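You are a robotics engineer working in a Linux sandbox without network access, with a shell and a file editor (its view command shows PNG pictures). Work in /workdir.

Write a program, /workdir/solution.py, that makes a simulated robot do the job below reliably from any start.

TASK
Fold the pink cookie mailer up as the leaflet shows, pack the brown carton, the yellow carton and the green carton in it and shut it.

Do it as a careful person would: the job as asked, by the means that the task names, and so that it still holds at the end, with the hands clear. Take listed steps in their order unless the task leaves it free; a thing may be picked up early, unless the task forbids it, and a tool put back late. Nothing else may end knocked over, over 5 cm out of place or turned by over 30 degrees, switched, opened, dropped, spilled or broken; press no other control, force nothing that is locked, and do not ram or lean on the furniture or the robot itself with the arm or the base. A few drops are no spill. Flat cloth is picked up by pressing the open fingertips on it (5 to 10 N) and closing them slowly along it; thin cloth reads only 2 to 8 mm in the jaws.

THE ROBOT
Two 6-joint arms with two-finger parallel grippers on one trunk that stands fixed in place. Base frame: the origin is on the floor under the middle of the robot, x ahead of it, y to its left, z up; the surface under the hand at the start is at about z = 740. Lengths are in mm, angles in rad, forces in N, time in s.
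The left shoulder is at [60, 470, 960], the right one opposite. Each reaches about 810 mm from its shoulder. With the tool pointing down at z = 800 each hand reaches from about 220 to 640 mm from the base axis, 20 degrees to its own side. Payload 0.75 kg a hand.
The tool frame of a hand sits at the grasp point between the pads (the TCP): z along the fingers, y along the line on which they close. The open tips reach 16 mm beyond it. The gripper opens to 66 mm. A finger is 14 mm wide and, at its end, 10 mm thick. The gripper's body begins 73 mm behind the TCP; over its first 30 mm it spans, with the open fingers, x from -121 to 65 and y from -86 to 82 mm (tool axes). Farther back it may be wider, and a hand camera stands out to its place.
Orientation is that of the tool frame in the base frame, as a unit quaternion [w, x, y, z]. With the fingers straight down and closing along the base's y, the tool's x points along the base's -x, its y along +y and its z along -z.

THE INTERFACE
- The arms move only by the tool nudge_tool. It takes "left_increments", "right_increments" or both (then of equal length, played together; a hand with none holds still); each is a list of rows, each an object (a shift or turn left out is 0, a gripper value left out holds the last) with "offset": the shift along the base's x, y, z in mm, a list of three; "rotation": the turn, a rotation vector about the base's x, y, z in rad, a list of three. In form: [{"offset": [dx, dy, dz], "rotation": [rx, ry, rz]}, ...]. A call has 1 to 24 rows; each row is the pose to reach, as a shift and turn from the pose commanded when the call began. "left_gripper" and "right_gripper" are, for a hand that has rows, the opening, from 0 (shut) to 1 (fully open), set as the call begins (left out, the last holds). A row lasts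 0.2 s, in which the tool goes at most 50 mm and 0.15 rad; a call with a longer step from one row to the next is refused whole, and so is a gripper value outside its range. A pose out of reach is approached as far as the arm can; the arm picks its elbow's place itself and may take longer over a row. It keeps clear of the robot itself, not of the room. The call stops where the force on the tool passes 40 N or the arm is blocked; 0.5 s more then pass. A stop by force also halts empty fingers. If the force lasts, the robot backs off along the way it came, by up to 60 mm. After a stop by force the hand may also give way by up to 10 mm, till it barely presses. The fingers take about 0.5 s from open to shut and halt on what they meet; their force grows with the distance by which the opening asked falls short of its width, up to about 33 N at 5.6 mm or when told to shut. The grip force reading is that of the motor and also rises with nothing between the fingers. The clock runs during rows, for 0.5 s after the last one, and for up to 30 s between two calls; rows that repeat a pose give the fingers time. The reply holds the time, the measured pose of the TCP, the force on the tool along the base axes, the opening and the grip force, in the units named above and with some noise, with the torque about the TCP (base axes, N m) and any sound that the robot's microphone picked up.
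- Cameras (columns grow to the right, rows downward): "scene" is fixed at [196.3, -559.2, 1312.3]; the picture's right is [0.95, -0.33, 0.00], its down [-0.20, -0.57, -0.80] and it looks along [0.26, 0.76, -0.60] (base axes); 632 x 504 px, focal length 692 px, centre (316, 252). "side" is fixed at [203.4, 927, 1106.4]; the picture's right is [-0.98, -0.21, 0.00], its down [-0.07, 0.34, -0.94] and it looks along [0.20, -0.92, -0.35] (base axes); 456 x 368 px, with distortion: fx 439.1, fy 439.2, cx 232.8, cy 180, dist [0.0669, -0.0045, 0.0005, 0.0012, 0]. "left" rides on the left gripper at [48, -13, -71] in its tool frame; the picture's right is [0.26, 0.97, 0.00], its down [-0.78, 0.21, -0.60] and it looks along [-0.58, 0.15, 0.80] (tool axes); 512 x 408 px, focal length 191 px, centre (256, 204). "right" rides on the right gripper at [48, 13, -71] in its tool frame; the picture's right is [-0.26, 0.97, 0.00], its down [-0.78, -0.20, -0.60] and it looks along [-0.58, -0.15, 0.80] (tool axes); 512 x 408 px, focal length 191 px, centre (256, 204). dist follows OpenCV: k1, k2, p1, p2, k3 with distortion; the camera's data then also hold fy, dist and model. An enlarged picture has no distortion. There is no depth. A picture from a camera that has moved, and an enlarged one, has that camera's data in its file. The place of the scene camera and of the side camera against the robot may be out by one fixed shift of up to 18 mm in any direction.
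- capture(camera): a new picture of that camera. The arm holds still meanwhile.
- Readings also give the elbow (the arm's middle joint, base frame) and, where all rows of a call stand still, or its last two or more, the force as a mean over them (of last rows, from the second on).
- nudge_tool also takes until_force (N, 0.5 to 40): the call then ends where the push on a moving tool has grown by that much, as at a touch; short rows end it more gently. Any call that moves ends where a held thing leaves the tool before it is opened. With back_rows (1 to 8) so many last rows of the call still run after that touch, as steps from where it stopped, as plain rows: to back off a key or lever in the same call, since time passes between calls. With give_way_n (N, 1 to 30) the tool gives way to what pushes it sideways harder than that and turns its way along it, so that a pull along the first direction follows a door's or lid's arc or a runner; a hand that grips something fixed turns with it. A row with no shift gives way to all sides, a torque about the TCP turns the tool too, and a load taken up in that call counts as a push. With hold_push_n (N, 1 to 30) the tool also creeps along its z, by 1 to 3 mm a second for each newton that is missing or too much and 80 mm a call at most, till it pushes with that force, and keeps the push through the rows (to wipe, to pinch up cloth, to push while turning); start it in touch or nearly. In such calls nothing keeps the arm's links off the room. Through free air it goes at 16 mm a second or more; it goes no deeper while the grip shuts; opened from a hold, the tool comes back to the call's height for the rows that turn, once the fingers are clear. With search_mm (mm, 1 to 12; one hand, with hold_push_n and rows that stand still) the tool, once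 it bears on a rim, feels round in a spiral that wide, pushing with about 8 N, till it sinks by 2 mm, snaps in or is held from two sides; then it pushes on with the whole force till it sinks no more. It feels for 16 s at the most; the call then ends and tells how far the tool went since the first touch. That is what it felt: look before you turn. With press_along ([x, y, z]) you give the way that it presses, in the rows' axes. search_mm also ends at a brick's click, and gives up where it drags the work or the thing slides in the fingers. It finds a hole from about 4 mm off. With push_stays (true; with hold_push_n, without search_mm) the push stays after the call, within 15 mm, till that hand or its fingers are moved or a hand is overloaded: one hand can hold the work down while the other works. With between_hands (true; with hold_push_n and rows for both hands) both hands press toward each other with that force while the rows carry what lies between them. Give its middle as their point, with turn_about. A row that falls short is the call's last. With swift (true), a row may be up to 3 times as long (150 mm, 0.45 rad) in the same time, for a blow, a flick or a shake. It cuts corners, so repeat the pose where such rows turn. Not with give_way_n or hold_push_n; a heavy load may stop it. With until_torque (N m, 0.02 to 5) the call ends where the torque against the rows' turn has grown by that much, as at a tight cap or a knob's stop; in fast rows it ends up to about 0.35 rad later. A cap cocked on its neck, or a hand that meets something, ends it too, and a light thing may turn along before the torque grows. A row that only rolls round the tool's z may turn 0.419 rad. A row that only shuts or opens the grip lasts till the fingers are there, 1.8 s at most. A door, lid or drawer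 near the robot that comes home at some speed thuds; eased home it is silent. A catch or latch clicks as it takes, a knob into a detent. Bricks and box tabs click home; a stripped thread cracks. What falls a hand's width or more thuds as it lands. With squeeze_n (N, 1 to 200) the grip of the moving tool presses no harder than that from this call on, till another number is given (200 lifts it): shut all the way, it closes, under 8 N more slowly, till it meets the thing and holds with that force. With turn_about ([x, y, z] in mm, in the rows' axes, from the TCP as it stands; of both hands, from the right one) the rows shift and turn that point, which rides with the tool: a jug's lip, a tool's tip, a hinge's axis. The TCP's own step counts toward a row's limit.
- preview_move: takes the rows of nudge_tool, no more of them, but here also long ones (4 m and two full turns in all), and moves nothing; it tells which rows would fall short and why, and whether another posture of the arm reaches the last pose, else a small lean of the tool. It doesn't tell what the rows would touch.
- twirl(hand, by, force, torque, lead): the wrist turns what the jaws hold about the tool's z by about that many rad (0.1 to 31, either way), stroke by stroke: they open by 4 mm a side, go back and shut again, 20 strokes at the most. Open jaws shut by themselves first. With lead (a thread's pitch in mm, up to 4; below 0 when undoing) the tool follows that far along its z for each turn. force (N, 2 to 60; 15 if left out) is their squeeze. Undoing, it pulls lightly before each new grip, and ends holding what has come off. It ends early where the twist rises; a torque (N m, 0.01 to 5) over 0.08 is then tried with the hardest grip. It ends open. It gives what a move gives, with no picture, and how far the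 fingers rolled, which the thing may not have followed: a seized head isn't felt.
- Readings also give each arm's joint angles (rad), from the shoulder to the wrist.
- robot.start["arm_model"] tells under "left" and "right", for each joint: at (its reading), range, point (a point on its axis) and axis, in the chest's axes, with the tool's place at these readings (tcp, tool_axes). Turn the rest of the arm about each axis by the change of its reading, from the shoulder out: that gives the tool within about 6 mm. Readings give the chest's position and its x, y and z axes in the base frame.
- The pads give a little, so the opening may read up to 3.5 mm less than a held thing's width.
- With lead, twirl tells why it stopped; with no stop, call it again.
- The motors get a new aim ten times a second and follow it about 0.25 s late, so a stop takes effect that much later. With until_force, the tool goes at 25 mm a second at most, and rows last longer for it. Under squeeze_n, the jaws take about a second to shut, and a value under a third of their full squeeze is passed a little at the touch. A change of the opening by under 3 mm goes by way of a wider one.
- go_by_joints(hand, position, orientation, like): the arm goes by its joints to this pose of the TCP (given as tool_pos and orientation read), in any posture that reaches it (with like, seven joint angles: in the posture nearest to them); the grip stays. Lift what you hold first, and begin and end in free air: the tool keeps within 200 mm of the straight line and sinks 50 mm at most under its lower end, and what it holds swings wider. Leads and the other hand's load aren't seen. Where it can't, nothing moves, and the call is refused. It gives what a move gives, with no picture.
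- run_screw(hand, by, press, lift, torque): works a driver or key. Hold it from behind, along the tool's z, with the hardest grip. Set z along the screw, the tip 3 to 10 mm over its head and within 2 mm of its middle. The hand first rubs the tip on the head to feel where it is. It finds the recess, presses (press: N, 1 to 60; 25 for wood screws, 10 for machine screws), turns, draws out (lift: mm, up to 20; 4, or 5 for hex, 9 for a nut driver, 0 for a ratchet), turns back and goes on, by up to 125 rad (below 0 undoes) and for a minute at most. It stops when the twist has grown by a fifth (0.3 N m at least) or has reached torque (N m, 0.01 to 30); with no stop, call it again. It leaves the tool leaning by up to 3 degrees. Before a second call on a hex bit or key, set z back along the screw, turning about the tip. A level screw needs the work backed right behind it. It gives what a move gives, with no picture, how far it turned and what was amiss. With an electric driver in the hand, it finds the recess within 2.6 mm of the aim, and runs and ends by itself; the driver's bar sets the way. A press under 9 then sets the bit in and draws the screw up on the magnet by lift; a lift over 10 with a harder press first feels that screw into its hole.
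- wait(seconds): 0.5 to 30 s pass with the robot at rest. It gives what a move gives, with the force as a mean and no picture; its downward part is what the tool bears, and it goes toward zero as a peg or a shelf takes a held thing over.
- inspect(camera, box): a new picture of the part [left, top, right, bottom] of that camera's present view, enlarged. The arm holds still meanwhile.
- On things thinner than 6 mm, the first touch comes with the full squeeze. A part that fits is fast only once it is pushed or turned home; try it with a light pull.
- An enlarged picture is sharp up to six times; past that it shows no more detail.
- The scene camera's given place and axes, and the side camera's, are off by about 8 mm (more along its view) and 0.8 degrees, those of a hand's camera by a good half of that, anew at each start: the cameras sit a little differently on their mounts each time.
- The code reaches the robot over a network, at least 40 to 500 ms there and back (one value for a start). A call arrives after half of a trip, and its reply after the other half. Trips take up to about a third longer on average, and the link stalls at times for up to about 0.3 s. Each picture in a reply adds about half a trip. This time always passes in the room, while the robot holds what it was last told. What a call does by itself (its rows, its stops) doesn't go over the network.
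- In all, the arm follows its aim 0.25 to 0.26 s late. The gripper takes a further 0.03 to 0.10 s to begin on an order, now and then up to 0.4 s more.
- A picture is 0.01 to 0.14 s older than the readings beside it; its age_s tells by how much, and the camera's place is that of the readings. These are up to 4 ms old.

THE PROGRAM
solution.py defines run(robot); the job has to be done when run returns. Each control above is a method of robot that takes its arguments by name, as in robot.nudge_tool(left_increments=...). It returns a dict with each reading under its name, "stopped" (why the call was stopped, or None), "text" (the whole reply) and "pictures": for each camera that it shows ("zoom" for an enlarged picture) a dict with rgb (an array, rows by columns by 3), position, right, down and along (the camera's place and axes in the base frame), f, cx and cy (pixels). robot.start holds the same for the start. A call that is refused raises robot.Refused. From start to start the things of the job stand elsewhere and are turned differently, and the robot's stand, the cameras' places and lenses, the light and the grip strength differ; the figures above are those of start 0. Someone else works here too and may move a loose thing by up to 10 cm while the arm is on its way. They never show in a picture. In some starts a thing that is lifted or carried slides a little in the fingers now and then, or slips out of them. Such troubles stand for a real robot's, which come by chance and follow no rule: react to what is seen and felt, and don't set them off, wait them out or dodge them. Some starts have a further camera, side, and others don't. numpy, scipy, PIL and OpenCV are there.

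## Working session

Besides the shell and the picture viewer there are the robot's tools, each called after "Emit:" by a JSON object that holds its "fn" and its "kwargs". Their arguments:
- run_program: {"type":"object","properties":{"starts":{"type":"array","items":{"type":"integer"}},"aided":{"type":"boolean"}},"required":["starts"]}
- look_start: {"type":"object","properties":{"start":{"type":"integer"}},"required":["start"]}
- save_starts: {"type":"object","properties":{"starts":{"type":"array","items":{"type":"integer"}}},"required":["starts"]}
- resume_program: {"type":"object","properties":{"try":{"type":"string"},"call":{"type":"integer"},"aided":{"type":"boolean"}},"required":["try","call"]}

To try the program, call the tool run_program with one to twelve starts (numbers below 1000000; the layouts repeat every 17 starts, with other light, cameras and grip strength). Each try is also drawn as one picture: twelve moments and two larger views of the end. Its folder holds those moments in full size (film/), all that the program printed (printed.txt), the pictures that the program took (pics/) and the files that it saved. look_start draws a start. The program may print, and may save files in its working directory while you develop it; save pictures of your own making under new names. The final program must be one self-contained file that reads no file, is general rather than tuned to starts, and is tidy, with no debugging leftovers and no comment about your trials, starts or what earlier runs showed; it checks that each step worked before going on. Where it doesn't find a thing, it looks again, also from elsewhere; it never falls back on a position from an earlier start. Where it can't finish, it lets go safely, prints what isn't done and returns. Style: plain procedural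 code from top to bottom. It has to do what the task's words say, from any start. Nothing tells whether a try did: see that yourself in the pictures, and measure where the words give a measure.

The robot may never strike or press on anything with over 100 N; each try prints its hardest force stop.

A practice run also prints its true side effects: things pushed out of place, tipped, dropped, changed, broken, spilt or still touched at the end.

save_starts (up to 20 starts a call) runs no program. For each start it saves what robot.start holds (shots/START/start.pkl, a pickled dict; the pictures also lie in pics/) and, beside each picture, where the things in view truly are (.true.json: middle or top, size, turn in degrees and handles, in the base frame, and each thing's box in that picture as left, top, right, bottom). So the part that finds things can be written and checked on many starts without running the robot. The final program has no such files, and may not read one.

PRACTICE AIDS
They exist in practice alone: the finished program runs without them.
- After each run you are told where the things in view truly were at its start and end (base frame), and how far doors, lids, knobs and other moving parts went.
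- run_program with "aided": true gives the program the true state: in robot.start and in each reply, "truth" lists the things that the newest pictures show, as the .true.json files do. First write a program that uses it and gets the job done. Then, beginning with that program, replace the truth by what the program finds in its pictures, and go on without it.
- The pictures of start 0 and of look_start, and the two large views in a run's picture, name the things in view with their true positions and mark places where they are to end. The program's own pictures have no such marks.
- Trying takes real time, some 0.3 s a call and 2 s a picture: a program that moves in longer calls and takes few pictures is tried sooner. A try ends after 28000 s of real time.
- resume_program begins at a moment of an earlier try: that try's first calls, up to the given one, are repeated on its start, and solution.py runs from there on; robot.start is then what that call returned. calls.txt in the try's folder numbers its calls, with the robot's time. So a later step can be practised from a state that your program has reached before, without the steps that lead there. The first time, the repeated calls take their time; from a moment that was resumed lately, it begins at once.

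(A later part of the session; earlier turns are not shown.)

```bash
cd /workdir; cat f/p4_look.py f/p4_mcartons.py
```

```text
# ---------------------------------------------------------------- fitting the mailer to pictures
#
# A shape is the mailer's x, y and yaw, followed by the angles of its folds.

NAMES = list(PANELS)
OUTLINES = [np.array(panel[3]) for panel in PANELS.values()]
CORNERS = np.array([(*corner, CARD / 2) for outline in OUTLINES for corner in outline])
CORNER_PANELS = np.array([i for i, outline in enumerate(OUTLINES) for _ in outline])
FOLD_RANGES = np.array([(-45 if "ear" in name else -3, 93 if name.split()[-1] in ("back", "outer") else 125)
                        for name in NAMES])
ROLLS = ((0, 0), (15, 8), (33, 68), (55, 25), (50, 95), (70, 110), (92, 87), (97, 45))
EDGES = panel_edges(6)
EDGE_PANELS = np.array([NAMES.index(edge[0]) for edge in EDGES])
EDGE_POINTS, EDGE_NORMALS, EDGE_KINDS = (np.array([edge[i] for edge in EDGES]) for i in (1, 2, 3))


def hangs_on(name, other):
    return name is not None and (name == other or hangs_on(PANELS[name][0], other))


HANGS_ON = np.array([[hangs_on(name, other) for other in NAMES] for name in NAMES])


def draw_blank():
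    """A map of the flat blank, 1 mm to the cell with the origin at (300, 300): each cell's panel, or -1."""
    cells = np.full((600, 600), -1, np.int16)
    for i, outline in enumerate(OUTLINES):
        cv2.fillPoly(cells, [np.round(outline + 300).astype(np.int32)], i)
    return cells


BLANK = draw_blank()


def shape_now():
    return np.r_[frame(), [job.angles[name] for name in NAMES[1:]]]


def unfold(shape):
    """The turns and shifts that take the panels from the flat blank to their places in the base frame."""
    turns, shifts = map(np.array, zip(*panel_frames(dict(zip(NAMES[1:], shape[3:]))).values()))
    return rz(shape[2]) @ turns, shifts @ rz(shape[2]).T + vec(*shape[:2], TABLE)


def prepare(view):
    """Adds to a view what the fit needs: where it shows card, and the tones whose steps are edges."""
    pink, hidden = pinkness(view["rgb"]), robot_mask(view)
    plain, card = np.median(pink[pink < 0.045]), np.median(np.r_[pink[pink > 0.06], 0.1])
    pink = (pink - plain) / (card - plain)
    hidden *= cv2.blur(pink, (3, 3)) < 0.45
    grey = np.log(cv2.GaussianBlur(view["rgb"].astype(np.float32).mean(2), (0, 0), 0.7) + 10)
    view["card"] = (np.clip(5 * pink - 2.2, -1, 1) * (1 - hidden)).astype(np.float32)
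    view["coarse"] = cv2.resize(view["card"], None, fx=0.5, fy=0.5, interpolation=cv2.INTER_AREA)
    view["tones"] = np.dstack([np.minimum(pink, 0.9), grey, hidden]).astype(np.float32)
    view["scale"] = norm(view["position"] - to_base((0, 0, 30))) / view["f"]


def cover(view, turns, shifts):
    """The area of card less the area of anything else that a picture shows within the mailer's outline."""
    mask = np.zeros(view["coarse"].shape, np.uint8)
    pixels = project(view, np.einsum("nij,nj->ni", turns[CORNER_PANELS], CORNERS) + shifts[CORNER_PANELS])
    pixels = np.clip(4 * pixels - 4, -1e5, 1e5).astype(np.int32)
    for panel in range(len(NAMES)):
        cv2.fillPoly(mask, [pixels[CORNER_PANELS == panel]], 1, shift=3)
    return cv2.mean(view["coarse"], mask)[0] * cv2.countNonZero(mask) * 4 * view["scale"] ** 2


def edges_in_sight(view, turns, shifts, wanted):
    """The wanted edge points that a camera has in sight: their panels, places, pixels and normals."""
    eyes = np.einsum("pi,pij->pj", view["position"] - shifts, turns)
    panels, flat, outward = EDGE_PANELS[wanted], EDGE_POINTS[wanted], EDGE_NORMALS[wanted]
    inside = eyes[panels, 2] > CARD / 2
    flat[:, 2] = CARD * inside
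    points = np.einsum("nij,nj->ni", turns[panels], flat) + shifts[panels]
    local = (points - shifts[:, None]) @ turns
    rays = eyes[:, None] - local
    share = (CARD / 2 - local[..., 2]) / (rays[..., 2] + 1e-9)
    cells = np.clip(local[..., :2] + share[..., None] * rays[..., :2] + 300.5, 0, 599).astype(int)
    covered = (BLANK[cells[..., 1], cells[..., 0]] == np.arange(len(NAMES))[:, None]) & (share > 0.002)
    steep = np.abs(eyes[:, 2]) > 0.1 * np.linalg.norm(view["position"] - job.origin)
    kinds = EDGE_KINDS[wanted]
    ok = ~covered.any(0) & steep[panels] & (kinds != "slit") & ((kinds == "rim") | ~inside)
    outward = np.einsum("nij,nj->ni", turns[panels], outward)[ok]
    panels, points = panels[ok], points[ok]
    pixels, normals = edge_normals(view, points, np.cross(outward, turns[panels, :, 2]), outward)
    ok = in_view(view, pixels)
    return panels[ok], points[ok], pixels[ok], normals[ok]


def edge_matches(view, pixels, normals, span):
    """The best edge within span mm along each normal: its offset in pixels, and its strength from -1 to 1."""
    steps = np.arange(-round(span / view["scale"]) - 2, round(span / view["scale"]) + 3)
    pink, grey, hidden = sample(view["tones"], pixels[:, None] + normals[:, None] * steps[:, None]).transpose(2, 0, 1)
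    strength = np.clip(pink[:, :-2] - pink[:, 2:], 0, None) / 0.3
    strength += np.minimum(np.abs(grey[:, :-2] - grey[:, 2:]) / 0.12, 1)
    strength *= np.clip(3 * pink[:, :-2] - 0.5, 0, 1) * (1 - 0.3 * np.abs(steps[1:-1]) / steps[-2])
    rows, best = np.arange(len(pixels)), strength[:, 1:-1].argmax(1) + 1
    before, peak, after = (strength[rows, best + k] for k in (-1, 0, 1))
    offset = steps[1:-1][best] + np.clip((after - before) / (2 * (2 * peak - before - after) + 1e-6), -0.5, 0.5)
    return offset, np.clip(2 * peak - 1, -1, 1) * (hidden.max(1) < 0.5)


def fit_of(views, shape, panel=0):
    """How well a shape suits the pictures, by its outline and by the edges that hang on one panel."""
    turns, shifts = unfold(shape)
    total = 0
    for view in views:
        _, _, pixels, normals = edges_in_sight(view, turns, shifts, HANGS_ON[EDGE_PANELS, panel])
        total += cover(view, turns, shifts)
        if len(pixels):
            total += 24 * edge_matches(view, pixels, normals, 2.5)[1].sum()
    return total


def search_pose(views, shape):
    """The shape moved to where most of its panels fall on card in the pictures."""
    rows, columns = np.nonzero(BLANK[::17, ::17] >= 0)
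    panels, flat = BLANK[::17, ::17][rows, columns], np.c_[columns * 17 - 300, rows * 17 - 300, 0 * rows]
    turns, shifts = unfold(np.r_[0, 0, 0, shape[3:]])
    points = np.einsum("nij,nj->ni", turns[panels], flat) + shifts[panels]
    pose = shape[:3]
    for step, count, turn, turn_count in ((20, 6, 10, 4), (6, 3, 3, 3), (2.5, 2, 1.2, 2)):
        ticks = step * np.arange(-count, count + 1)
        places = pose[:2] + np.array(list(itertools.product(ticks, ticks)))
        found = []
        for yaw in pose[2] + turn * np.arange(-turn_count, turn_count + 1):
            moved = points @ rz(yaw).T + np.c_[places, np.zeros(len(places))][:, None]
            scores = -0.02 * np.linalg.norm(places - shape[:2], axis=1)
            for view in views:
                pixels = project(view, moved)
                scores = scores + ((sample(view["card"], pixels) - 0.4) * in_view(view, pixels)).sum(1)
            found.append((scores.max(), *places[scores.argmax()], yaw))
        pose = np.array(max(found)[1:])
    return np.r_[pose, shape[3:]]


def scan_fold(views, shape, panel, expected, whole_side=False):
    """The shape with one fold at the angle that suits best; leaving the expected angle has to be earned."""
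    folds = slice(panel + 2, panel + (5 if whole_side else 3))
    if whole_side:
        angles = [(outer, *roll) for outer in (0, 15, 30, 41, 48, 55, 70, 90) for roll in ROLLS]
    else:
        angles = np.arange(*FOLD_RANGES[panel], 6)
    trials = [np.r_[shape[:folds.start], a, shape[folds.stop:]] for a in (shape[folds], expected[folds], *angles)]
    stake = 100 if NAMES[panel] in job.changed else 550
    return max(trials, key=lambda trial: fit_of(views, trial, panel)
               - stake * min(1, np.abs(trial - expected)[folds].max() / 15))


def support(views, shape):
    """For each panel: how many points of its edges and of those that hang on it do show, and how many don't."""
    turns, shifts = unfold(shape)
    shown, missing = np.zeros((2, len(NAMES)))
    for view in views:
        panels, _, pixels, normals = edges_in_sight(view, turns, shifts, EDGE_PANELS >= 0)
        if len(panels):
            strength = edge_matches(view, pixels, normals, 3)[1]
            shown += (strength > 0) @ HANGS_ON[panels].astype(int)
            missing += (strength < 0) @ HANGS_ON[panels].astype(int)
    return shown, missing


def refine(views, shape, spans=(9, 6, 4, 2.5, 2.5)):
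    """Draws a shape onto the edges near it; each camera may look a little aside."""
    start, count = shape, len(shape)
    spread = np.r_[20, 20, 10, np.full(count - 3, 5)]
    spread = np.r_[spread, np.repeat([0.4 if view["name"] in HANDS else 2.5 for view in views], 2)]
    x = np.r_[shape, np.zeros(2 * len(views))]
    for span in spans:
        turns, shifts = unfold(x[:count])
        axes = np.array([UP] + [turn @ vec(*PANELS[name][2], 0) for name, turn in zip(NAMES[1:], turns[1:])])
        pivots = np.array([shifts[0]] + [turn @ vec(*PANELS[name][1], CARD / 2) + shift
                                         for name, turn, shift in zip(NAMES[1:], turns[1:], shifts[1:])])
        slopes, misses = [], []
        for i, view in enumerate(views):
            panels, points, pixels, normals = edges_in_sight(view, turns, shifts, EDGE_PANELS >= 0)
            if len(panels):
                aside = slice(count + 2 * i, count + 2 * i + 2)
                offset, strength = edge_matches(view, pixels + x[aside] / view["scale"], normals, span)
                gain = np.einsum("knj,nj->nk", project(view, points + np.eye(3)[:, None]) - pixels, normals)
                swings = np.radians(np.cross(axes, points[:, None] - pivots)) * HANGS_ON[panels, :, None]
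                slope = np.zeros((len(panels), len(x)))
                slope[:, :count] = np.c_[gain[:, :2], np.einsum("npk,nk->np", swings, gain)] * view["scale"]
                slope[:, aside] = normals
                slopes.append(slope[strength > 0])
                misses.append(offset[strength > 0] * view["scale"])
        if not slopes:
            break
        slope, miss, step = np.vstack(slopes), np.concatenate(misses), np.zeros(len(x))
        for _ in range(4):
            weight = 0.3 / (1 + ((miss - slope @ step) / (span / 3)) ** 2) ** 2
            step = np.linalg.solve(slope.T * weight @ slope + np.diag(spread ** -2.0), slope.T * weight @ miss
                                   + (np.r_[start, np.zeros(2 * len(views))] - x) / spread ** 2)
        x = x + step
        x[3:count] = np.clip(x[3:count], *FOLD_RANGES[1:].T)
    return x[:count]


def best_place(views, shape):
    """The shape refined where it is, or at another place if it suits badly there."""
    trials = [refine(views, shape)]
    shown, missing = support(views, trials[0])
    if shown[0] < 4 * missing[0] + 20:
        trials.append(refine(views, search_pose(views, shape)))
    return max(trials, key=lambda trial: fit_of(views, trial))


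def fit_mailer(views):
    """The shape that the pictures show, starting from the one expected."""
    expected = shape_now()
    shape = best_place(views, expected)
    for turn in range(3):
        before = shape.copy()
        shown, missing = support(views, shape)
        for panel, name in list(enumerate(NAMES))[1:]:
            if "ear" in name and shape[NAMES.index(name.split()[0] + " outer") + 2] > 30:
                shape[panel + 2] = expected[panel + 2]
            elif missing[panel] > 0.3 * shown[panel] + 2 or name in job.changed and turn == 0:
                if name.endswith("outer"):
                    shape = scan_fold(views, shape, panel, expected, whole_side=True)
                shape = scan_fold(views, shape, panel, expected)
                shown, missing = support(views, shape)
        if np.abs(shape - before).max() < 4:
            break
        shape = best_place(views, shape)
    return refine(views, shape, (4, 2.5, 2.5))


# ---------------------------------------------------------------- looking at the mailer

def viewpoint(hand, busy=False):
    """A pose from which a hand's camera has a free view of the mailer; busy: the other hand is at work."""
    s, other = SIDE[hand], OTHER[hand]
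    place, axes, _ = arms[other].aim
    obstacles = hand_points(other, arms[other].opening) @ axes.T + place + (0 if busy else 1000 * UP)
    for turn, lean, distance in ((35, 30, 300), (20, 35, 310), (0, 38, 320), (-20, 38, 320), (0, 45, 370)):
        axes = rz(s * turn) @ tool_axes(hand, 0, lean, -90)
        ray = rz(s * turn) @ vec(0, -s * sin(lean + 13), -cos(lean + 13))
        pose = (to_base((10, 0, 50)) - distance * ray - axes @ arms[hand].mount[0], axes, ZERO)
        q = posture(hand, *pose[:2])
        if q is not None and q[4] > 0.35 and room(hand, pose, OPEN, obstacles) > 45:
            return pose
    return parked(hand)


def expect(angles):
    job.angles.update(angles)
    job.changed.update(angles)


def views_of_mailer(cameras):
    points = mailer_points()
    points = np.vstack([points + 25 * way for way in np.vstack([np.eye(3), -np.eye(3)])])
    views = [picture(name, points) for name in cameras]
    return [view for view in views if view]


def track(views):
    """Takes the mailer's shape from the pictures; tells whether they show it well, and about where expected."""
    for view in views:
        prepare(view)
    shape = fit_mailer(views)
    shown, missing = support(views, shape)
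    if shown[0] < 1.5 * missing[0] + 40:
        return False
    near = distance_from(shape[:3]) < 45
    set_frame(*shape[:3])
    job.angles.update(zip(NAMES[1:], shape[3:]))
    if near:
        job.changed = set()
    return near


def look(hands=HANDS):
    """Finds how the mailer stands; where it isn't found, the next pictures take in the whole table."""
    cameras = [name for name in job.trusted if name in hands or name not in HANDS]
    for turn in range(4):
        swing({hand: viewpoint(hand, len(hands) == 1) for hand in hands}, {hand: OPEN for hand in hands})
        if track([picture(name) for name in cameras] if turn % 2 else views_of_mailer(cameras)):
            return
    need(False, "the mailer isn't to be seen as expected")


def confirm(hand):
    """A quick look that the mailer hasn't been moved while the hand was on its way."""
    views = views_of_mailer([hand, "scene"])
    for view in views:
        prepare(view)
    shape = best_place(views, shape_now())
    shown, missing = support(views, shape)
    need(distance_from(shape[:3]) < 14 or shown[0] < 3 * missing[0] + 40, "the mailer has been moved")


# ---------------------------------------------------------------- looking at the cartons

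CARTON_TINTS = {"brown": (14, 8, 0.27), "yellow": (40, 6, 0.6), "green": (113, 28, 0.36)}    # hue, leeway, saturation
CARTON_VIEWPOINTS = (("right", -330), ("right", -205), ("right", -80))
SPARE_VIEWPOINTS = (("right", -430), ("right", 20), ("left", 130), ("left", 260), ("left", 390))


def carton_maps(view, colour):
    """How much each pixel looks like a carton's colour, like its label, like the robot, and like the carton."""
    rgb = cv2.GaussianBlur(view["rgb"].astype(np.float32), (0, 0), 0.6)
    brightest = rgb.max(2)
    grey = (brightest > 70) & (rgb.min(2) > 0.72 * brightest) & (pinkness(rgb) < 0.02)
    rgb /= np.median(rgb[grey], 0) if grey.any() else 130
    hue, saturation, value = cv2.split(cv2.cvtColor(rgb, cv2.COLOR_RGB2HSV))
    tint, leeway, depth = CARTON_TINTS[colour]
    own = np.clip(2.5 - 1.5 * np.abs(wrap(hue - tint)) / leeway, 0, 1) * np.clip(1.5 * saturation / depth - 0.5, 0, 1)
    own *= (value * saturation > 0.055) & ((value < 0.85) | (colour != "brown"))
    label = np.clip(8 * (value - 1.16), 0, 1) * (saturation < 0.3) * (pinkness(rgb * 130) < 0.03)
    kernel = cv2.getStructuringElement(cv2.MORPH_ELLIPSE, (round(view["f"] / 80) * 2 + 1,) * 2)
    solid = cv2.morphologyEx(np.maximum(own, label).astype(np.float32), cv2.MORPH_CLOSE, kernel)
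    robot = ((value < 0.42) & (value * saturation < 0.055)).astype(np.uint8)
    robot = cv2.morphologyEx(robot, cv2.MORPH_OPEN, np.ones((7, 7)))
    return np.dstack([own, label, robot, solid]).astype(np.float32)


def cuboid_edges(size):
    """Points along a cuboid's edges, and the normals of the two faces that meet at each."""
    found = []
    for along, (a, b) in enumerate(((1, 2), (0, 2), (0, 1))):
        for first, second in itertools.product(np.outer((1, -1), np.eye(3)[a]), np.outer((1, -1), np.eye(3)[b])):
            count = round(size[along] / 11)
            for k in (np.arange(count) + 0.5) / count * 2 - 1:
                found.append(((first + second + k * np.eye(3)[along]) * size / 2, first, second))
    return map(np.array, zip(*found))


def outline_match(view, maps, size, poses, margin):
    """For each pose (x, y, yaw), the share of a carton's outline that shows in a picture."""
    points, first, second = cuboid_edges(size)
    turns = Rotation.from_euler("z", poses[:, 2:], degrees=True).as_matrix()
    middles = np.c_[poses[:, :2], np.full(len(poses), TABLE + size[2] / 2)]
    rays = (view["position"] - middles)[:, None] @ turns - points
    outline = ((rays * first).sum(2) > 0) != ((rays * second).sum(2) > 0)
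    inside, outside = (project(view, (points + step * (first + second)) @ turns.swapaxes(1, 2) + middles[:, None])
                       for step in (-margin, margin))
    inner, outer = sample(maps, inside), sample(maps, outside)
    contrast = inner[..., 3] - outer[..., 0] - 0.5 * outer[..., 1]
    seen = outline & in_view(view, outside)
    tinted = np.minimum(1, 3 * (inner[..., 0] * seen).sum(1) / outline.sum(1))
    return tinted * (contrast * seen * (1 - 0.7 * outer[..., 2])).sum(1) / outline.sum(1)


def fit_carton(views, maps, size, place):
    """The pose near a place at which a carton suits the pictures best, and how well the best picture shows it."""
    pose = vec(*place, 0)
    for margin, step, count, turn, turns in ((4, 6, 5, 15, 6), (2.5, 2, 3, 4, 3), (1.3, 0.7, 3, 1, 3)):
        shifts, yaws = step * np.arange(-count, count + 1), turn * np.arange(-turns, turns + 1)
        poses = pose + np.array(list(itertools.product(shifts, shifts, yaws)))
        pose = poses[sum(outline_match(v, m, size, poses, margin) for v, m in zip(views, maps)).argmax()]
    top = np.array(list(itertools.product(np.linspace(-30, 30, 9), (-12, -6, 0, 6, 12), [size[2]])))
    top = top @ rz(pose[2]).T + vec(*pose[:2], TABLE)
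    labelled = [min(1, 5 * sample(m, project(v, top))[:, 1].mean()) for v, m in zip(views, maps)]
    return max(outline_match(v, m, size, pose[None], 2.5)[0] * (0.65 + 0.35 * label * (size[2] < size[1]))
               for v, m, label in zip(views, maps, labelled)), pose


def search_carton(views, colour):
    """The pose of a carton, flat or on its side, wherever it shows in the pictures; None if it doesn't."""
    maps, grid = [carton_maps(view, colour) for view in views], table_grid(5) + 24 * UP
    evidence = np.zeros(grid.shape[:2], np.float32)
    for view, found in zip(views, maps):
        pixels = project(view, grid)
        evidence = np.maximum(evidence, cv2.blur(sample(found, pixels)[..., 0] * in_view(view, pixels), (7, 7)))
    evidence *= (np.abs(grid[..., 0] - 440) < 260) & (np.abs(grid[..., 1]) < 470)
    evidence = cv2.GaussianBlur(evidence, (0, 0), 2)
    best = (0.36, None)
    for _ in range(6):
        _, peak, _, (column, row) = cv2.minMaxLoc(evidence)
        if peak < 0.12 or best[0] > 0.72:
            break
        cv2.circle(evidence, (column, row), 9, 0, -1)
        for size in (CARTON, CARTON[[0, 2, 1]]):
            best = max(best, fit_carton(views, maps, size, grid[row, column, :2]), key=lambda found: found[0])
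    return best[1]


def view_from_above(hand, y):
    axes = tool_axes(hand, 0, 0, -90)
    swing({hand: (vec(400, y, TABLE + 260), axes, ZERO), OTHER[hand]: parked(OTHER[hand])}, {hand: OPEN})
    return picture(hand)


def lies_in_mailer(pose):
    u, v, _ = to_mailer(vec(*pose[:2], TABLE))
    return abs(u) < 22 and abs(v) < 68 and abs(wrap(pose[2] - job.yaw, 180)) < 30


def find_cartons():
    views = [view_from_above(*viewpoint) for viewpoint in CARTON_VIEWPOINTS]
    poses = {colour: search_carton(views, colour) for colour in COLOURS}
    for viewpoint in SPARE_VIEWPOINTS:
        unseen = [colour for colour, pose in poses.items() if pose is None]
        if unseen:
            views = [view_from_above(*viewpoint)] + [picture(name) for name in job.trusted if name not in HANDS]
            poses.update({colour: search_carton(views, colour) for colour in unseen})
    for colour, pose in poses.items():
        need(pose is not None, f"the {colour} carton isn't to be seen")
    job.cartons = poses
    job.packed = [colour for colour in COLOURS if lies_in_mailer(poses[colour])]


def look_at_carton(colour):
    """The pose of a carton as the right hand sees it from just above."""
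    known = job.cartons[colour]
    view = picture("right", vec(*known[:2], TABLE + 14) + 75 * np.vstack([np.eye(3), -np.eye(3)]))
    pose = view and search_carton([view], colour)
    need(pose is not None, f"the {colour} carton isn't where it was")
    pose[2] = known[2] + wrap(pose[2] - known[2], 180)
    need(norm(pose - known) < 15, f"the {colour} carton has moved")
    return pose
```

```bash
cd /workdir; sed -n '/^def at_side/,/^# ---.*the cartons$/p' runs/104_start12/solution.py | sed -n '35,200p'; sed -n '/==== shut_side left/,$p' runs/104_start12/trace.txt | cut -c1-200 | head -42;  sed -n '/^def shut_side/,/^# ---.*the cartons$/p' runs/103_start12/solution.py
```

```text
            f"{hand} front ear": 90, f"{hand} back ear": 90})


def click_side(hand):
    """Squeezes the inner wall against the outer one and presses its tab down into the slot."""
    for opening, v, z in ((36, 80, 20), (22, 85, 23), (0, 89, 26)):
        move(hand, at_side(hand, v, z), 3, grip=opening)
    squeezed = width(hand)
    move(hand, at_side(hand, 89, 26, press=17), 3)
    for squeeze in (15, 12, 9):
        if "click" in set_grip(hand, 0, squeeze_n=squeeze)["text"]:
            break
    move(hand, at_side(hand, 89, 24), grip=40, squeeze_n=200)
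    move(hand, at_side(hand, 89, 100, u=-10), free=True)
    return 5 < squeezed < 11


def press_side(hand):
    """Presses on the wall's top, which drives the tab all the way home."""
    top = at_side(hand, 88, 62, u=-3)
    move(hand, shifted(top, z=18), grip=0, free=True)
    move(hand, [shifted(top, z=4), top, pressing(top, 12)], 4)
    move(hand, pressing(top, 22), 4)
    move(hand, [shifted(top, z=1), shifted(top, z=40)], 10)
    move(hand, shifted(top, v=SIDE[hand] * 90, z=80), free=True)


def side_is_shut(hand):
    return job.angles[hand + " outer"] > 80 and job.angles[hand + " top"] + job.angles[hand + " inner"] > 160


def shut_side(hand):
    other = OTHER[hand]
    grasp = pinch_front(other, 40, 27, 35)
    roll_side(hand, grasp)
    squeezed = click_side(hand)
    expect({f"{hand} top": 92, f"{hand} inner": 87, "back": 86, "front": 90})
    if squeezed:
        press_side(hand)
    unpinch(other)


# ---------------------------------------------------------------- the cartons
==== shut_side left
284 t638 pinch_front:1389<shut_side:1684 r tip[-52.  -67.7  87.1] err[ 0.8 -0.3 -1.3] F[-2.4 -3.8  0.8] w49.8 
287 t642 pinch_front:1391<shut_side:1684 r tip[-55.1 -42.3  32.5] err[-2.2 -2.1 -2.3] F[-2.9 -3.9  1.7] w49.8 
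288 t644 settle:380<pinch_front:1392 r tip[-52.5 -40.2  34.8] err[ 0.4  0.  -0.1] F[-2.1 -4.7  1.6] w49.8 
289 t645 pinch_front:1393<shut_side:1684 r tip[-52.9 -39.4  34.2] err[-0.1  0.8 -0.7] F[ 1.3 -1.3  6. ] w2.4 
290 t646 seat:1360<pinch_front:1395 r tip[-53.  -39.3  34.2] err[-0.2  1.  -0.7] F[1.4 1.9 9.2] w2.4 
291 t648 carry:1370<pinch_front:1396 r tip[-49.4 -37.1  36.4] err[1.9 2.3 2.2] F[ 3.1  3.9 -2.8] w2.4 
292 t649 look:1179<pinch_front:1397 l tip[-46.9 103.7 223.7] err[ 2.2 -2.1  4.2] F[-1.8  2.6 -0.1] w65.5 
      true [375.9  22.5  -0.4]
      TRUE front=89 back=74 lfe=88 lbe=83 rfe=94 rbe=83
      front=90 back=74 lfe=88 lbe=84 rfe=95 rbe=84 ri=3 [379.4  18.7  -0. ]
296 t655 roll_side:1642<shut_side:1685 l tip[  1.4 263.9  91. ] err[-0.3 -1.1  0.9] F[ 0.6 -0.1  1.5] w0.0 
297 t657 roll_side:1643<shut_side:1685 r tip[-49.6 -42.7  64.5] err[1.7 2.  0.2] F[ 3.6  4.1 -2.9] w2.4 
298 t659 roll_side:1644<shut_side:1685 l tip[  4.8 194.9  31.4] err[3.  3.  1.3] F[-1.9  7.3  2.8] w0.0 
299 t662 roll_side:1645<shut_side:1685 l tip[  3.6 176.5  35.7] err[1.9 0.2 0.8] F[-0.8  2.8 -3.2] w0.0 r tip[-49.  -37.4  34.7] err[ 2.3 -1.3  0.6] F[-4.1 -8.3  2.6] w2.4 
300 t668 roll_side:1646<shut_side:1685 l tip[-0.7 89.7 87.7] err[5.8 4.  1.1] F[-0.3  6.5  1.4] w0.0 
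301 t670 roll_side:1648<shut_side:1685 l tip[ -3.4 113.9  88.1] err[3.1 1.6 1.1] F[ 3.9 -3.9 -0.2] w51.3 
302 t673 roll_side:1649<shut_side:1685 l tip[-0.5 72.3 20.2] err[ 0.2 -1.9  2.2] F[-1.9  3.5  3.3] w51.9 
303 t675 click_side:1657<shut_side:1686 l tip[ 1.8 81.1 21.1] err[2.  0.9 1.2] F[ 2.9 -4.7 -2.4] w37.5 
304 t677 click_side:1657<shut_side:1686 l tip[ 1.2 85.5 22.6] err[ 1.4  0.4 -0.4] F[-2.1  1.6  1. ] w23.9 stopped in row 2 (left hand): the held thing left the tool; the commanded pose is now the meas
305 t678 click_side:1657<shut_side:1686 l tip[ 5.4 84.8 21.4] err[ 5.3 -0.2 -1.6] F[ 0.7  3.4 12.3] w23.3 r tip[-48.  -34.6  34.6] err[3.3 1.2 0.3] F[-1.3 -5.4  9.7] w2.6 
306 t680 click_side:1657<shut_side:1686 l tip[ 7.2 91.4 22.8] err[ 7.   2.4 -3.3] F[ 4.1  0.3 -3.5] w8.5 
307 t682 click_side:1659<shut_side:1686 l tip[ 5.8 93.2 21.3] err[ 5.7  4.1 -4.7] F[ 5.  -1.7 14.9] w8.4 
308 t683 click_side:1661<shut_side:1686 l tip[ 6.2 92.5 22.3] err[ 6.1  3.5 -3.7] F[ 3.7  0.3 14.8] w8.9 
309 t684 click_side:1661<shut_side:1686 l tip[ 6.2 92.5 22.3] err[ 6.1  3.5 -3.7] F[ 4.7 -1.8 15.5] w9.0 
310 t685 click_side:1661<shut_side:1686 l tip[ 5.5 91.8 22.3] err[ 5.4  2.8 -3.7] F[ 5.4 -2.4 14.9] w9.3 
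311 t686 click_side:1663<shut_side:1686 l tip[ 6.3 84.5 24.2] err[ 6.1 -4.3  0.1] F[ 1.  -3.5 -2. ] w40.4 
312 t688 click_side:1664<shut_side:1686 l tip[-6.1 84.5 99.6] err[ 3.7 -4.3 -0.4] F[-0.5 -1.4 -2.6] w40.3 
313 t690 press_side:1671<shut_side:1689 l tip[ 1.5 84.6 79.7] err[ 4.3 -3.3 -0.3] F[-3.4  3.   1.3] w0.0 
314 t692 press_side:1672<shut_side:1689 l tip[ 2.8 82.3 67.4] err[ 5.5 -5.3  5.4] F[ 2.1 -4.4 16.5] w0.0 
315 t693 press_side:1673<shut_side:1689 l tip[ 2.7 82.7 66.9] err[ 5.4 -4.9  4.8] F[ 3.6 -5.2 23.8] w0.0 
316 t695 press_side:1674<shut_side:1689 l tip[  1.9  84.  104.2] err[ 4.8 -3.8  2.2] F[-0.5  0.5 -3.4] w0.0 
317 t697 press_side:1675<shut_side:1689 l tip[  1.7 173.7 143.3] err[ 4.6 -4.1  1.2] F[ 3.2 -3.1 -0.3] w0.0 
318 t698 unpinch:1374<shut_side:1690 r tip[-47.6 -34.   34.5] err[3.6 1.7 0.2] F[0.1 0.1 0.8] w50.7 
319 t700 unpinch:1375<shut_side:1690 r tip[-46.3 -56.5  92.8] err[4.9 6.3 5. ] F[ 3.   5.1 -1.6] w50.7 
320 t701 unpinch:1376<shut_side:1690 r tip[ -45.4 -126.7  145.1] err[5.7 6.1 7.2] F[ 2.7  2.6 -1.8] w50.7 
321 t702 regain:221<look:1179 
322 t703 regain:221<look:1179 
323 t709 look:1179 l tip[-50.2 105.  220.4] err[-1.1 -1.2  1.1] F[ 3.4 -2.9 -0.3] w66.0 r tip[ -48.5 -104.2  220. ] err[0.4 1.6 0.9] F[ 0.  -0.6 -1.4] w65.7 
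      true [382.9  23.4  -1.4]
      TRUE lfe=88 lbe=83 lo=48 lt=31 li=71 rfe=94 rbe=83
      front=85 back=77 lfe=87 lbe=82 lo=48 lt=35 li=67 rfe=95 rbe=84 [384.9  25.   -0.5]
def shut_side(hand):
    other = OTHER[hand]
    first = not side_is_shut(other)
    grasp = pinch_front(other) if first else pinch_front(other, 40, 27, 35)
    roll_side(hand, grasp, first)
    if first:
        move(hand, at_side(hand, 78, 18), 4, grip=40)
        unpinch(other)
        look([other])
        right_back_wall(other)
    squeezed = click_side(hand)
    if first:
        move(other, at_corner(other, 88), grip=OPEN, squeeze_n=200)
        clear = shifted(at_corner(other, 86), back=70)
        move(other, [clear, shifted(clear, v=SIDE[other] * 50, z=20)], 14, free=True)
    expect({f"{hand} top": 92, f"{hand} inner": 87, "back": 86, "front": 90})
    if squeezed:
        press_side(hand)
    if not first:
        unpinch(other)


# ---------------------------------------------------------------- the cartons
```

```bash
cd /workdir; sed -n '/^def at_corner/,/^def click_side/p' runs/103_start12/solution.py; for s in 12 8 0 9 1 13 7 16; do echo "== $s"; sed -n '/> shut_side left/,$p' runs/103_start$s/printed.txt | cut -c1-200 | head -7; done; sed -n '/==== shut_side left/,$p' runs/103_start12/trace.txt | cut -c1-200 | sed -n '12,52p'
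```

```text
def at_corner(hand, wall, press=0):
    """The fingers astride the back wall's ear and the back wall, at the side that is still open."""
    tilt = ry(90 - wall)
    return spot(vec(51.4, 0, CARD / 2) + tilt @ vec(-23, SIDE[hand] * 80, 22), tilt @ tool_axes(hand, 0, 55, -90),
                force=-press * UP)


def right_back_wall(hand):
    """Pulls the back wall upright by its free ear, which takes the other ear out of the inner wall's way."""
    wall = job.angles["back"]
    corner = at_corner(hand, wall)
    swing({hand: shifted(corner, v=SIDE[hand] * 40, z=20, back=70)}, {hand: OPEN})
    move(hand, [shifted(corner, back=70), shifted(corner, back=25)], 15, free=True)
    settle(hand)
    move(hand, corner, 8, free=True)
    set_grip(hand, 0, squeeze_n=20)
    move(hand, [at_corner(hand, angle, 2) for angle in np.linspace(wall, 92, 6)], 6)
    move(hand, at_corner(hand, 93, 6), 4)


def click_side(hand):
== 12
== 8
== 0
== 9
== 1
== 13
== 7
== 16
```

```bash
cd /workdir; for s in 12 8 0 9 1 13 7 16; do echo "== $s"; tail -9 runs/103_start$s/printed.txt | cut -c1-230; done; grep -l right_back_wall runs/*/trace.txt
```

```text
== 12
221 t464 fold_ears left | front=84 back=74 lfe=-20 [397.7  20.4  10.5]
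250 t530 rfb | front=84 back=34 lfe=90 lbe=83 [374.7  21.   -0.5]
   273 jump [292.  28. -14.] -> [283.3  47.3   2.5] quick=False
raise_front_and_back: the front wall has slipped from the fingers
282 t580 rfb | front=79 back=34 lfe=89 lbe=83 [278.1  39.5  -0.5]
   STOP 292 t596 raise_front_and_back:1253 r tip[-76.2 -65.   97.1]  can: row 6 (row 6: the arm would meet the robot's body; short by 11.0 mm and 0.052 rad)
raise_front_and_back: right hand out of reach, approached as far as the arm can: row 6
305 t613 rfb | front=79 back=33 lfe=89 lbe=83 [266.4  48.8  -0.5]
END 305 t613 real 20:50+1175 pics 103 | front=79 back=33 lfe=89 lbe=83 [266.4  48.8  -0.5]
== 8
277 t544 shut_side left | front=86 back=68 lfe=88 lbe=82 rfe=88 rbe=79 [376.1  19.5   0. ]
330 t623 shut_side left | front=90 back=86 lfe=88 lbe=82 lo=47 lt=32 li=69 rfe=87 rbe=67 [367.3  31.6  -4. ]
   STOP 348 t654 roll_side:1386<shut_side:1443 l tip[ 2.3 66.2 61.9] 
shut_side: stopped in row 15 (left hand): the force on the tool passed its limit at 48 N (the readings are from after the stop); the commanded pose is now the measured one
361 t671 shut_side left | front=89 back=71 lfe=88 lbe=82 lo=50 lt=32 li=69 rfe=87 rbe=67 [377.1  18.4  -2. ]
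   STOP 379 t701 roll_side:1386<shut_side:1443 l tip[ 2.1 63.8 62.9] 
shut_side: stopped in row 14 (left hand): the force on the tool passed its limit at 45 N (the readings are from after the stop); the commanded pose is now the measured one
392 t718 shut_side left | front=89 back=68 lfe=88 lbe=82 lo=52 lt=32 li=69 rfe=87 rbe=67 [378.2  21.4   0. ]
END 392 t718 real 20:50+1433 pics 118 | front=89 back=68 lfe=88 lbe=82 lo=52 lt=32 li=69 rfe=87 rbe=67 [378.2  21.4   0. ]
== 0
303 t614 shut_side left | front=86 back=67 lfe=83 lbe=83 rfe=85 rbe=84 [378.5  20.2   0.5]
359 t702 shut_side left | front=90 back=86 lfe=84 lbe=83 lo=48 lt=33 li=69 rfe=83 rbe=78 [368.5  25.1   0.5]
   STOP 379 t738 shut_side:1445 l tip[ 2.5 53.7 59.1] err[  4.9 -23. 
shut_side: stopped in row 2 (left hand): the force on the tool passed its limit at 41 N (the readings are from after the stop); the commanded pose is now the measured one
392 t756 shut_side left | front=90 back=71 lfe=84 lbe=86 lo=51 lt=33 li=68 rfe=83 rbe=78 [379.5  24.2   1.5]
   STOP 410 t790 roll_side:1386<shut_side:1443 l tip[ 3.  63.6 62.4] 
shut_side: stopped in row 15 (left hand): the force on the tool passed its limit at 44 N (the readings are from after the stop); the commanded pose is now the measured one
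423 t806 shut_side left | front=90 back=66 lfe=84 lbe=86 lo=51 lt=33 li=69 rfe=83 rbe=78 [379.5  21.2   0.5]
END 423 t806 real 20:50+1676 pics 126 | front=90 back=66 lfe=84 lbe=86 lo=51 lt=33 li=69 rfe=83 rbe=78 [379.5  21.2   0.5]
== 9
286 t560 shut_side left | front=85 back=69 lfe=92 lbe=81 rfe=90 rbe=84 [377.1  22.    0.5]
340 t644 shut_side left | front=90 back=86 lfe=87 lbe=81 lo=47 lt=33 li=70 rfe=88 rbe=83 [368.1  22.9   4.5]
   STOP 360 t680 roll_side:1386<shut_side:1443 l tip[ 2.4 65.9 61.3] 
shut_side: stopped in row 15 (left hand): the force on the tool passed its limit at 46 N (the readings are from after the stop); the commanded pose is now the measured one
373 t698 shut_side left | front=89 back=70 lfe=87 lbe=81 lo=52 lt=33 li=70 rfe=77 rbe=83 [378.1  14.    1.5]
   STOP 391 t732 roll_side:1386<shut_side:1443 l tip[ 2.5 64.1 63. ] 
shut_side: stopped in row 14 (left hand): the force on the tool passed its limit at 47 N (the readings are from after the stop); the commanded pose is now the measured one
404 t749 shut_side left | front=90 back=68 lfe=88 lbe=81 lo=52 lt=33 li=70 rfe=77 rbe=83 [378.1  23.    1.5]
END 404 t749 real 20:50+1454 pics 121 | front=90 back=68 lfe=88 lbe=81 lo=52 lt=33 li=70 rfe=77 rbe=83 [378.1  23.    1.5]
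== 1
331 t714 shut_side left | front=86 back=68 lfe=86 lbe=84 rfe=94 rbe=82 [375.9  21.9  -0.4]
385 t809 shut_side left | front=90 back=86 lfe=86 lbe=84 lo=45 lt=32 li=70 rfe=92 rbe=72 [360.9  27.   -1.4]
   STOP 404 t850 roll_side:1386<shut_side:1443 l tip[ 2.6 68.1 60.2] 
shut_side: stopped in row 15 (left hand): the force on the tool passed its limit at 47 N (the readings are from after the stop); the commanded pose is now the measured one
417 t869 shut_side left | front=90 back=70 lfe=86 lbe=84 lo=47 lt=32 li=70 rfe=89 rbe=72 [372.8  13.9  -0.4]
   STOP 437 t911 roll_side:1386<shut_side:1443 l tip[ 3.5 65.9 60.8] 
shut_side: stopped in row 15 (left hand): the force on the tool passed its limit at 49 N (the readings are from after the stop); the commanded pose is now the measured one
450 t930 shut_side left | front=90 back=68 lfe=86 lbe=84 lo=49 lt=32 li=70 rfe=89 rbe=72 [375.8  13.9  -0.4]
END 450 t930 real 20:50+1805 pics 136 | front=90 back=68 lfe=86 lbe=84 lo=49 lt=32 li=70 rfe=89 rbe=72 [375.8  13.9  -0.4]
== 13
   383 jump [375.  20.   0.] -> [381.   65.3   2.9] quick=False
396 t702 shut_side left | front=88 back=72 lfe=85 lbe=87 lo=50 lt=34 li=67 rfe=84 rbe=85 [381.   64.3   1.9]
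   STOP 414 t734 roll_side:1386<shut_side:1443 l tip[ 4.2 75.4 56.1] 
shut_side: stopped in row 15 (left hand): the force on the tool passed its limit at 45 N (the readings are from after the stop); the commanded pose is now the measured one
427 t752 shut_side left | front=88 back=62 lfe=85 lbe=87 lo=52 lt=67 li=7 rfe=81 rbe=84 [379.8  17.3   0.9]
   STOP 445 t784 roll_side:1386<shut_side:1443 l tip[ 2.9 62.6 62.1] 
shut_side: stopped in row 15 (left hand): the force on the tool passed its limit at 53 N (the readings are from after the stop); the commanded pose is now the measured one
458 t801 shut_side left | front=88 back=64 lfe=85 lbe=87 lo=52 lt=67 li=7 rfe=81 rbe=84 [379.7  20.3  -0.1]
END 458 t801 real 20:50+1677 pics 147 | front=88 back=64 lfe=85 lbe=87 lo=52 lt=67 li=7 rfe=81 rbe=84 [379.7  20.3  -0.1]
== 7
283 t534 shut_side left | front=86 back=68 lfe=89 lbe=82 rfe=87 rbe=82 [378.8  21.   -0.1]
337 t615 shut_side left | front=87 back=86 lfe=89 lbe=82 lo=46 lt=33 li=68 rfe=86 rbe=68 [372.8  21.9  -4.1]
   STOP 356 t649 roll_side:1386<shut_side:1443 l tip[ 2.1 60.8 62.2] 
shut_side: stopped in row 15 (left hand): the force on the tool passed its limit at 44 N (the readings are from after the stop); the commanded pose is now the measured one
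369 t666 shut_side left | front=87 back=70 lfe=89 lbe=82 lo=52 lt=33 li=68 rfe=86 rbe=68 [381.8  21.1  -0.1]
   STOP 387 t698 roll_side:1386<shut_side:1443 l tip[ 1.4 63.7 61.6] 
shut_side: stopped in row 15 (left hand): the force on the tool passed its limit at 46 N (the readings are from after the stop); the commanded pose is now the measured one
400 t715 shut_side left | front=87 back=68 lfe=89 lbe=82 lo=52 lt=33 li=68 rfe=86 rbe=68 [378.8  22.   -0.1]
END 400 t715 real 20:50+1402 pics 121 | front=87 back=68 lfe=89 lbe=82 lo=52 lt=33 li=68 rfe=86 rbe=68 [378.8  22.   -0.1]
== 16
323 t647 shut_side left | front=86 back=67 lfe=93 lbe=86 rfe=84 rbe=81 [376.3  17.5  -0.6]
378 t730 fold_ears right | front=90 back=86 lfe=88 lbe=86 lo=45 lt=33 li=68 rfe=83 rbe=17 [356.3  23.3   2.4]
fold_ears: the front wall isn't in the fingers
   394 jump [356.3  23.3   2.4] -> [379.1  49.5  21.4] quick=False
394 t752 fold_ears right | front=86 back=86 lfe=88 lbe=86 lo=47 lt=33 li=68 rfe=83 rbe=17 [379.1  49.5  21.4]
fold_ears: the front wall isn't in the fingers
   410 jump [379.1  49.5  21.4] -> [382.9  73.5  28.4] quick=False
410 t776 fold_ears right | front=86 back=86 lfe=93 lbe=86 lo=47 lt=33 li=68 rfe=83 rbe=17 [382.9  73.5  28.4]
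END 410 t776 real 20:50+1571 pics 130 | front=86 back=86 lfe=93 lbe=86 lo=47 lt=33 li=68 rfe=83 rbe=17 [382.9  73.5  28.4]
runs/102_start12/trace.txt
runs/103_start0/trace.txt
runs/103_start1/trace.txt
runs/103_start13/trace.txt
runs/103_start16/trace.txt
runs/103_start7/trace.txt
runs/103_start8/trace.txt
runs/103_start9/trace.txt
```

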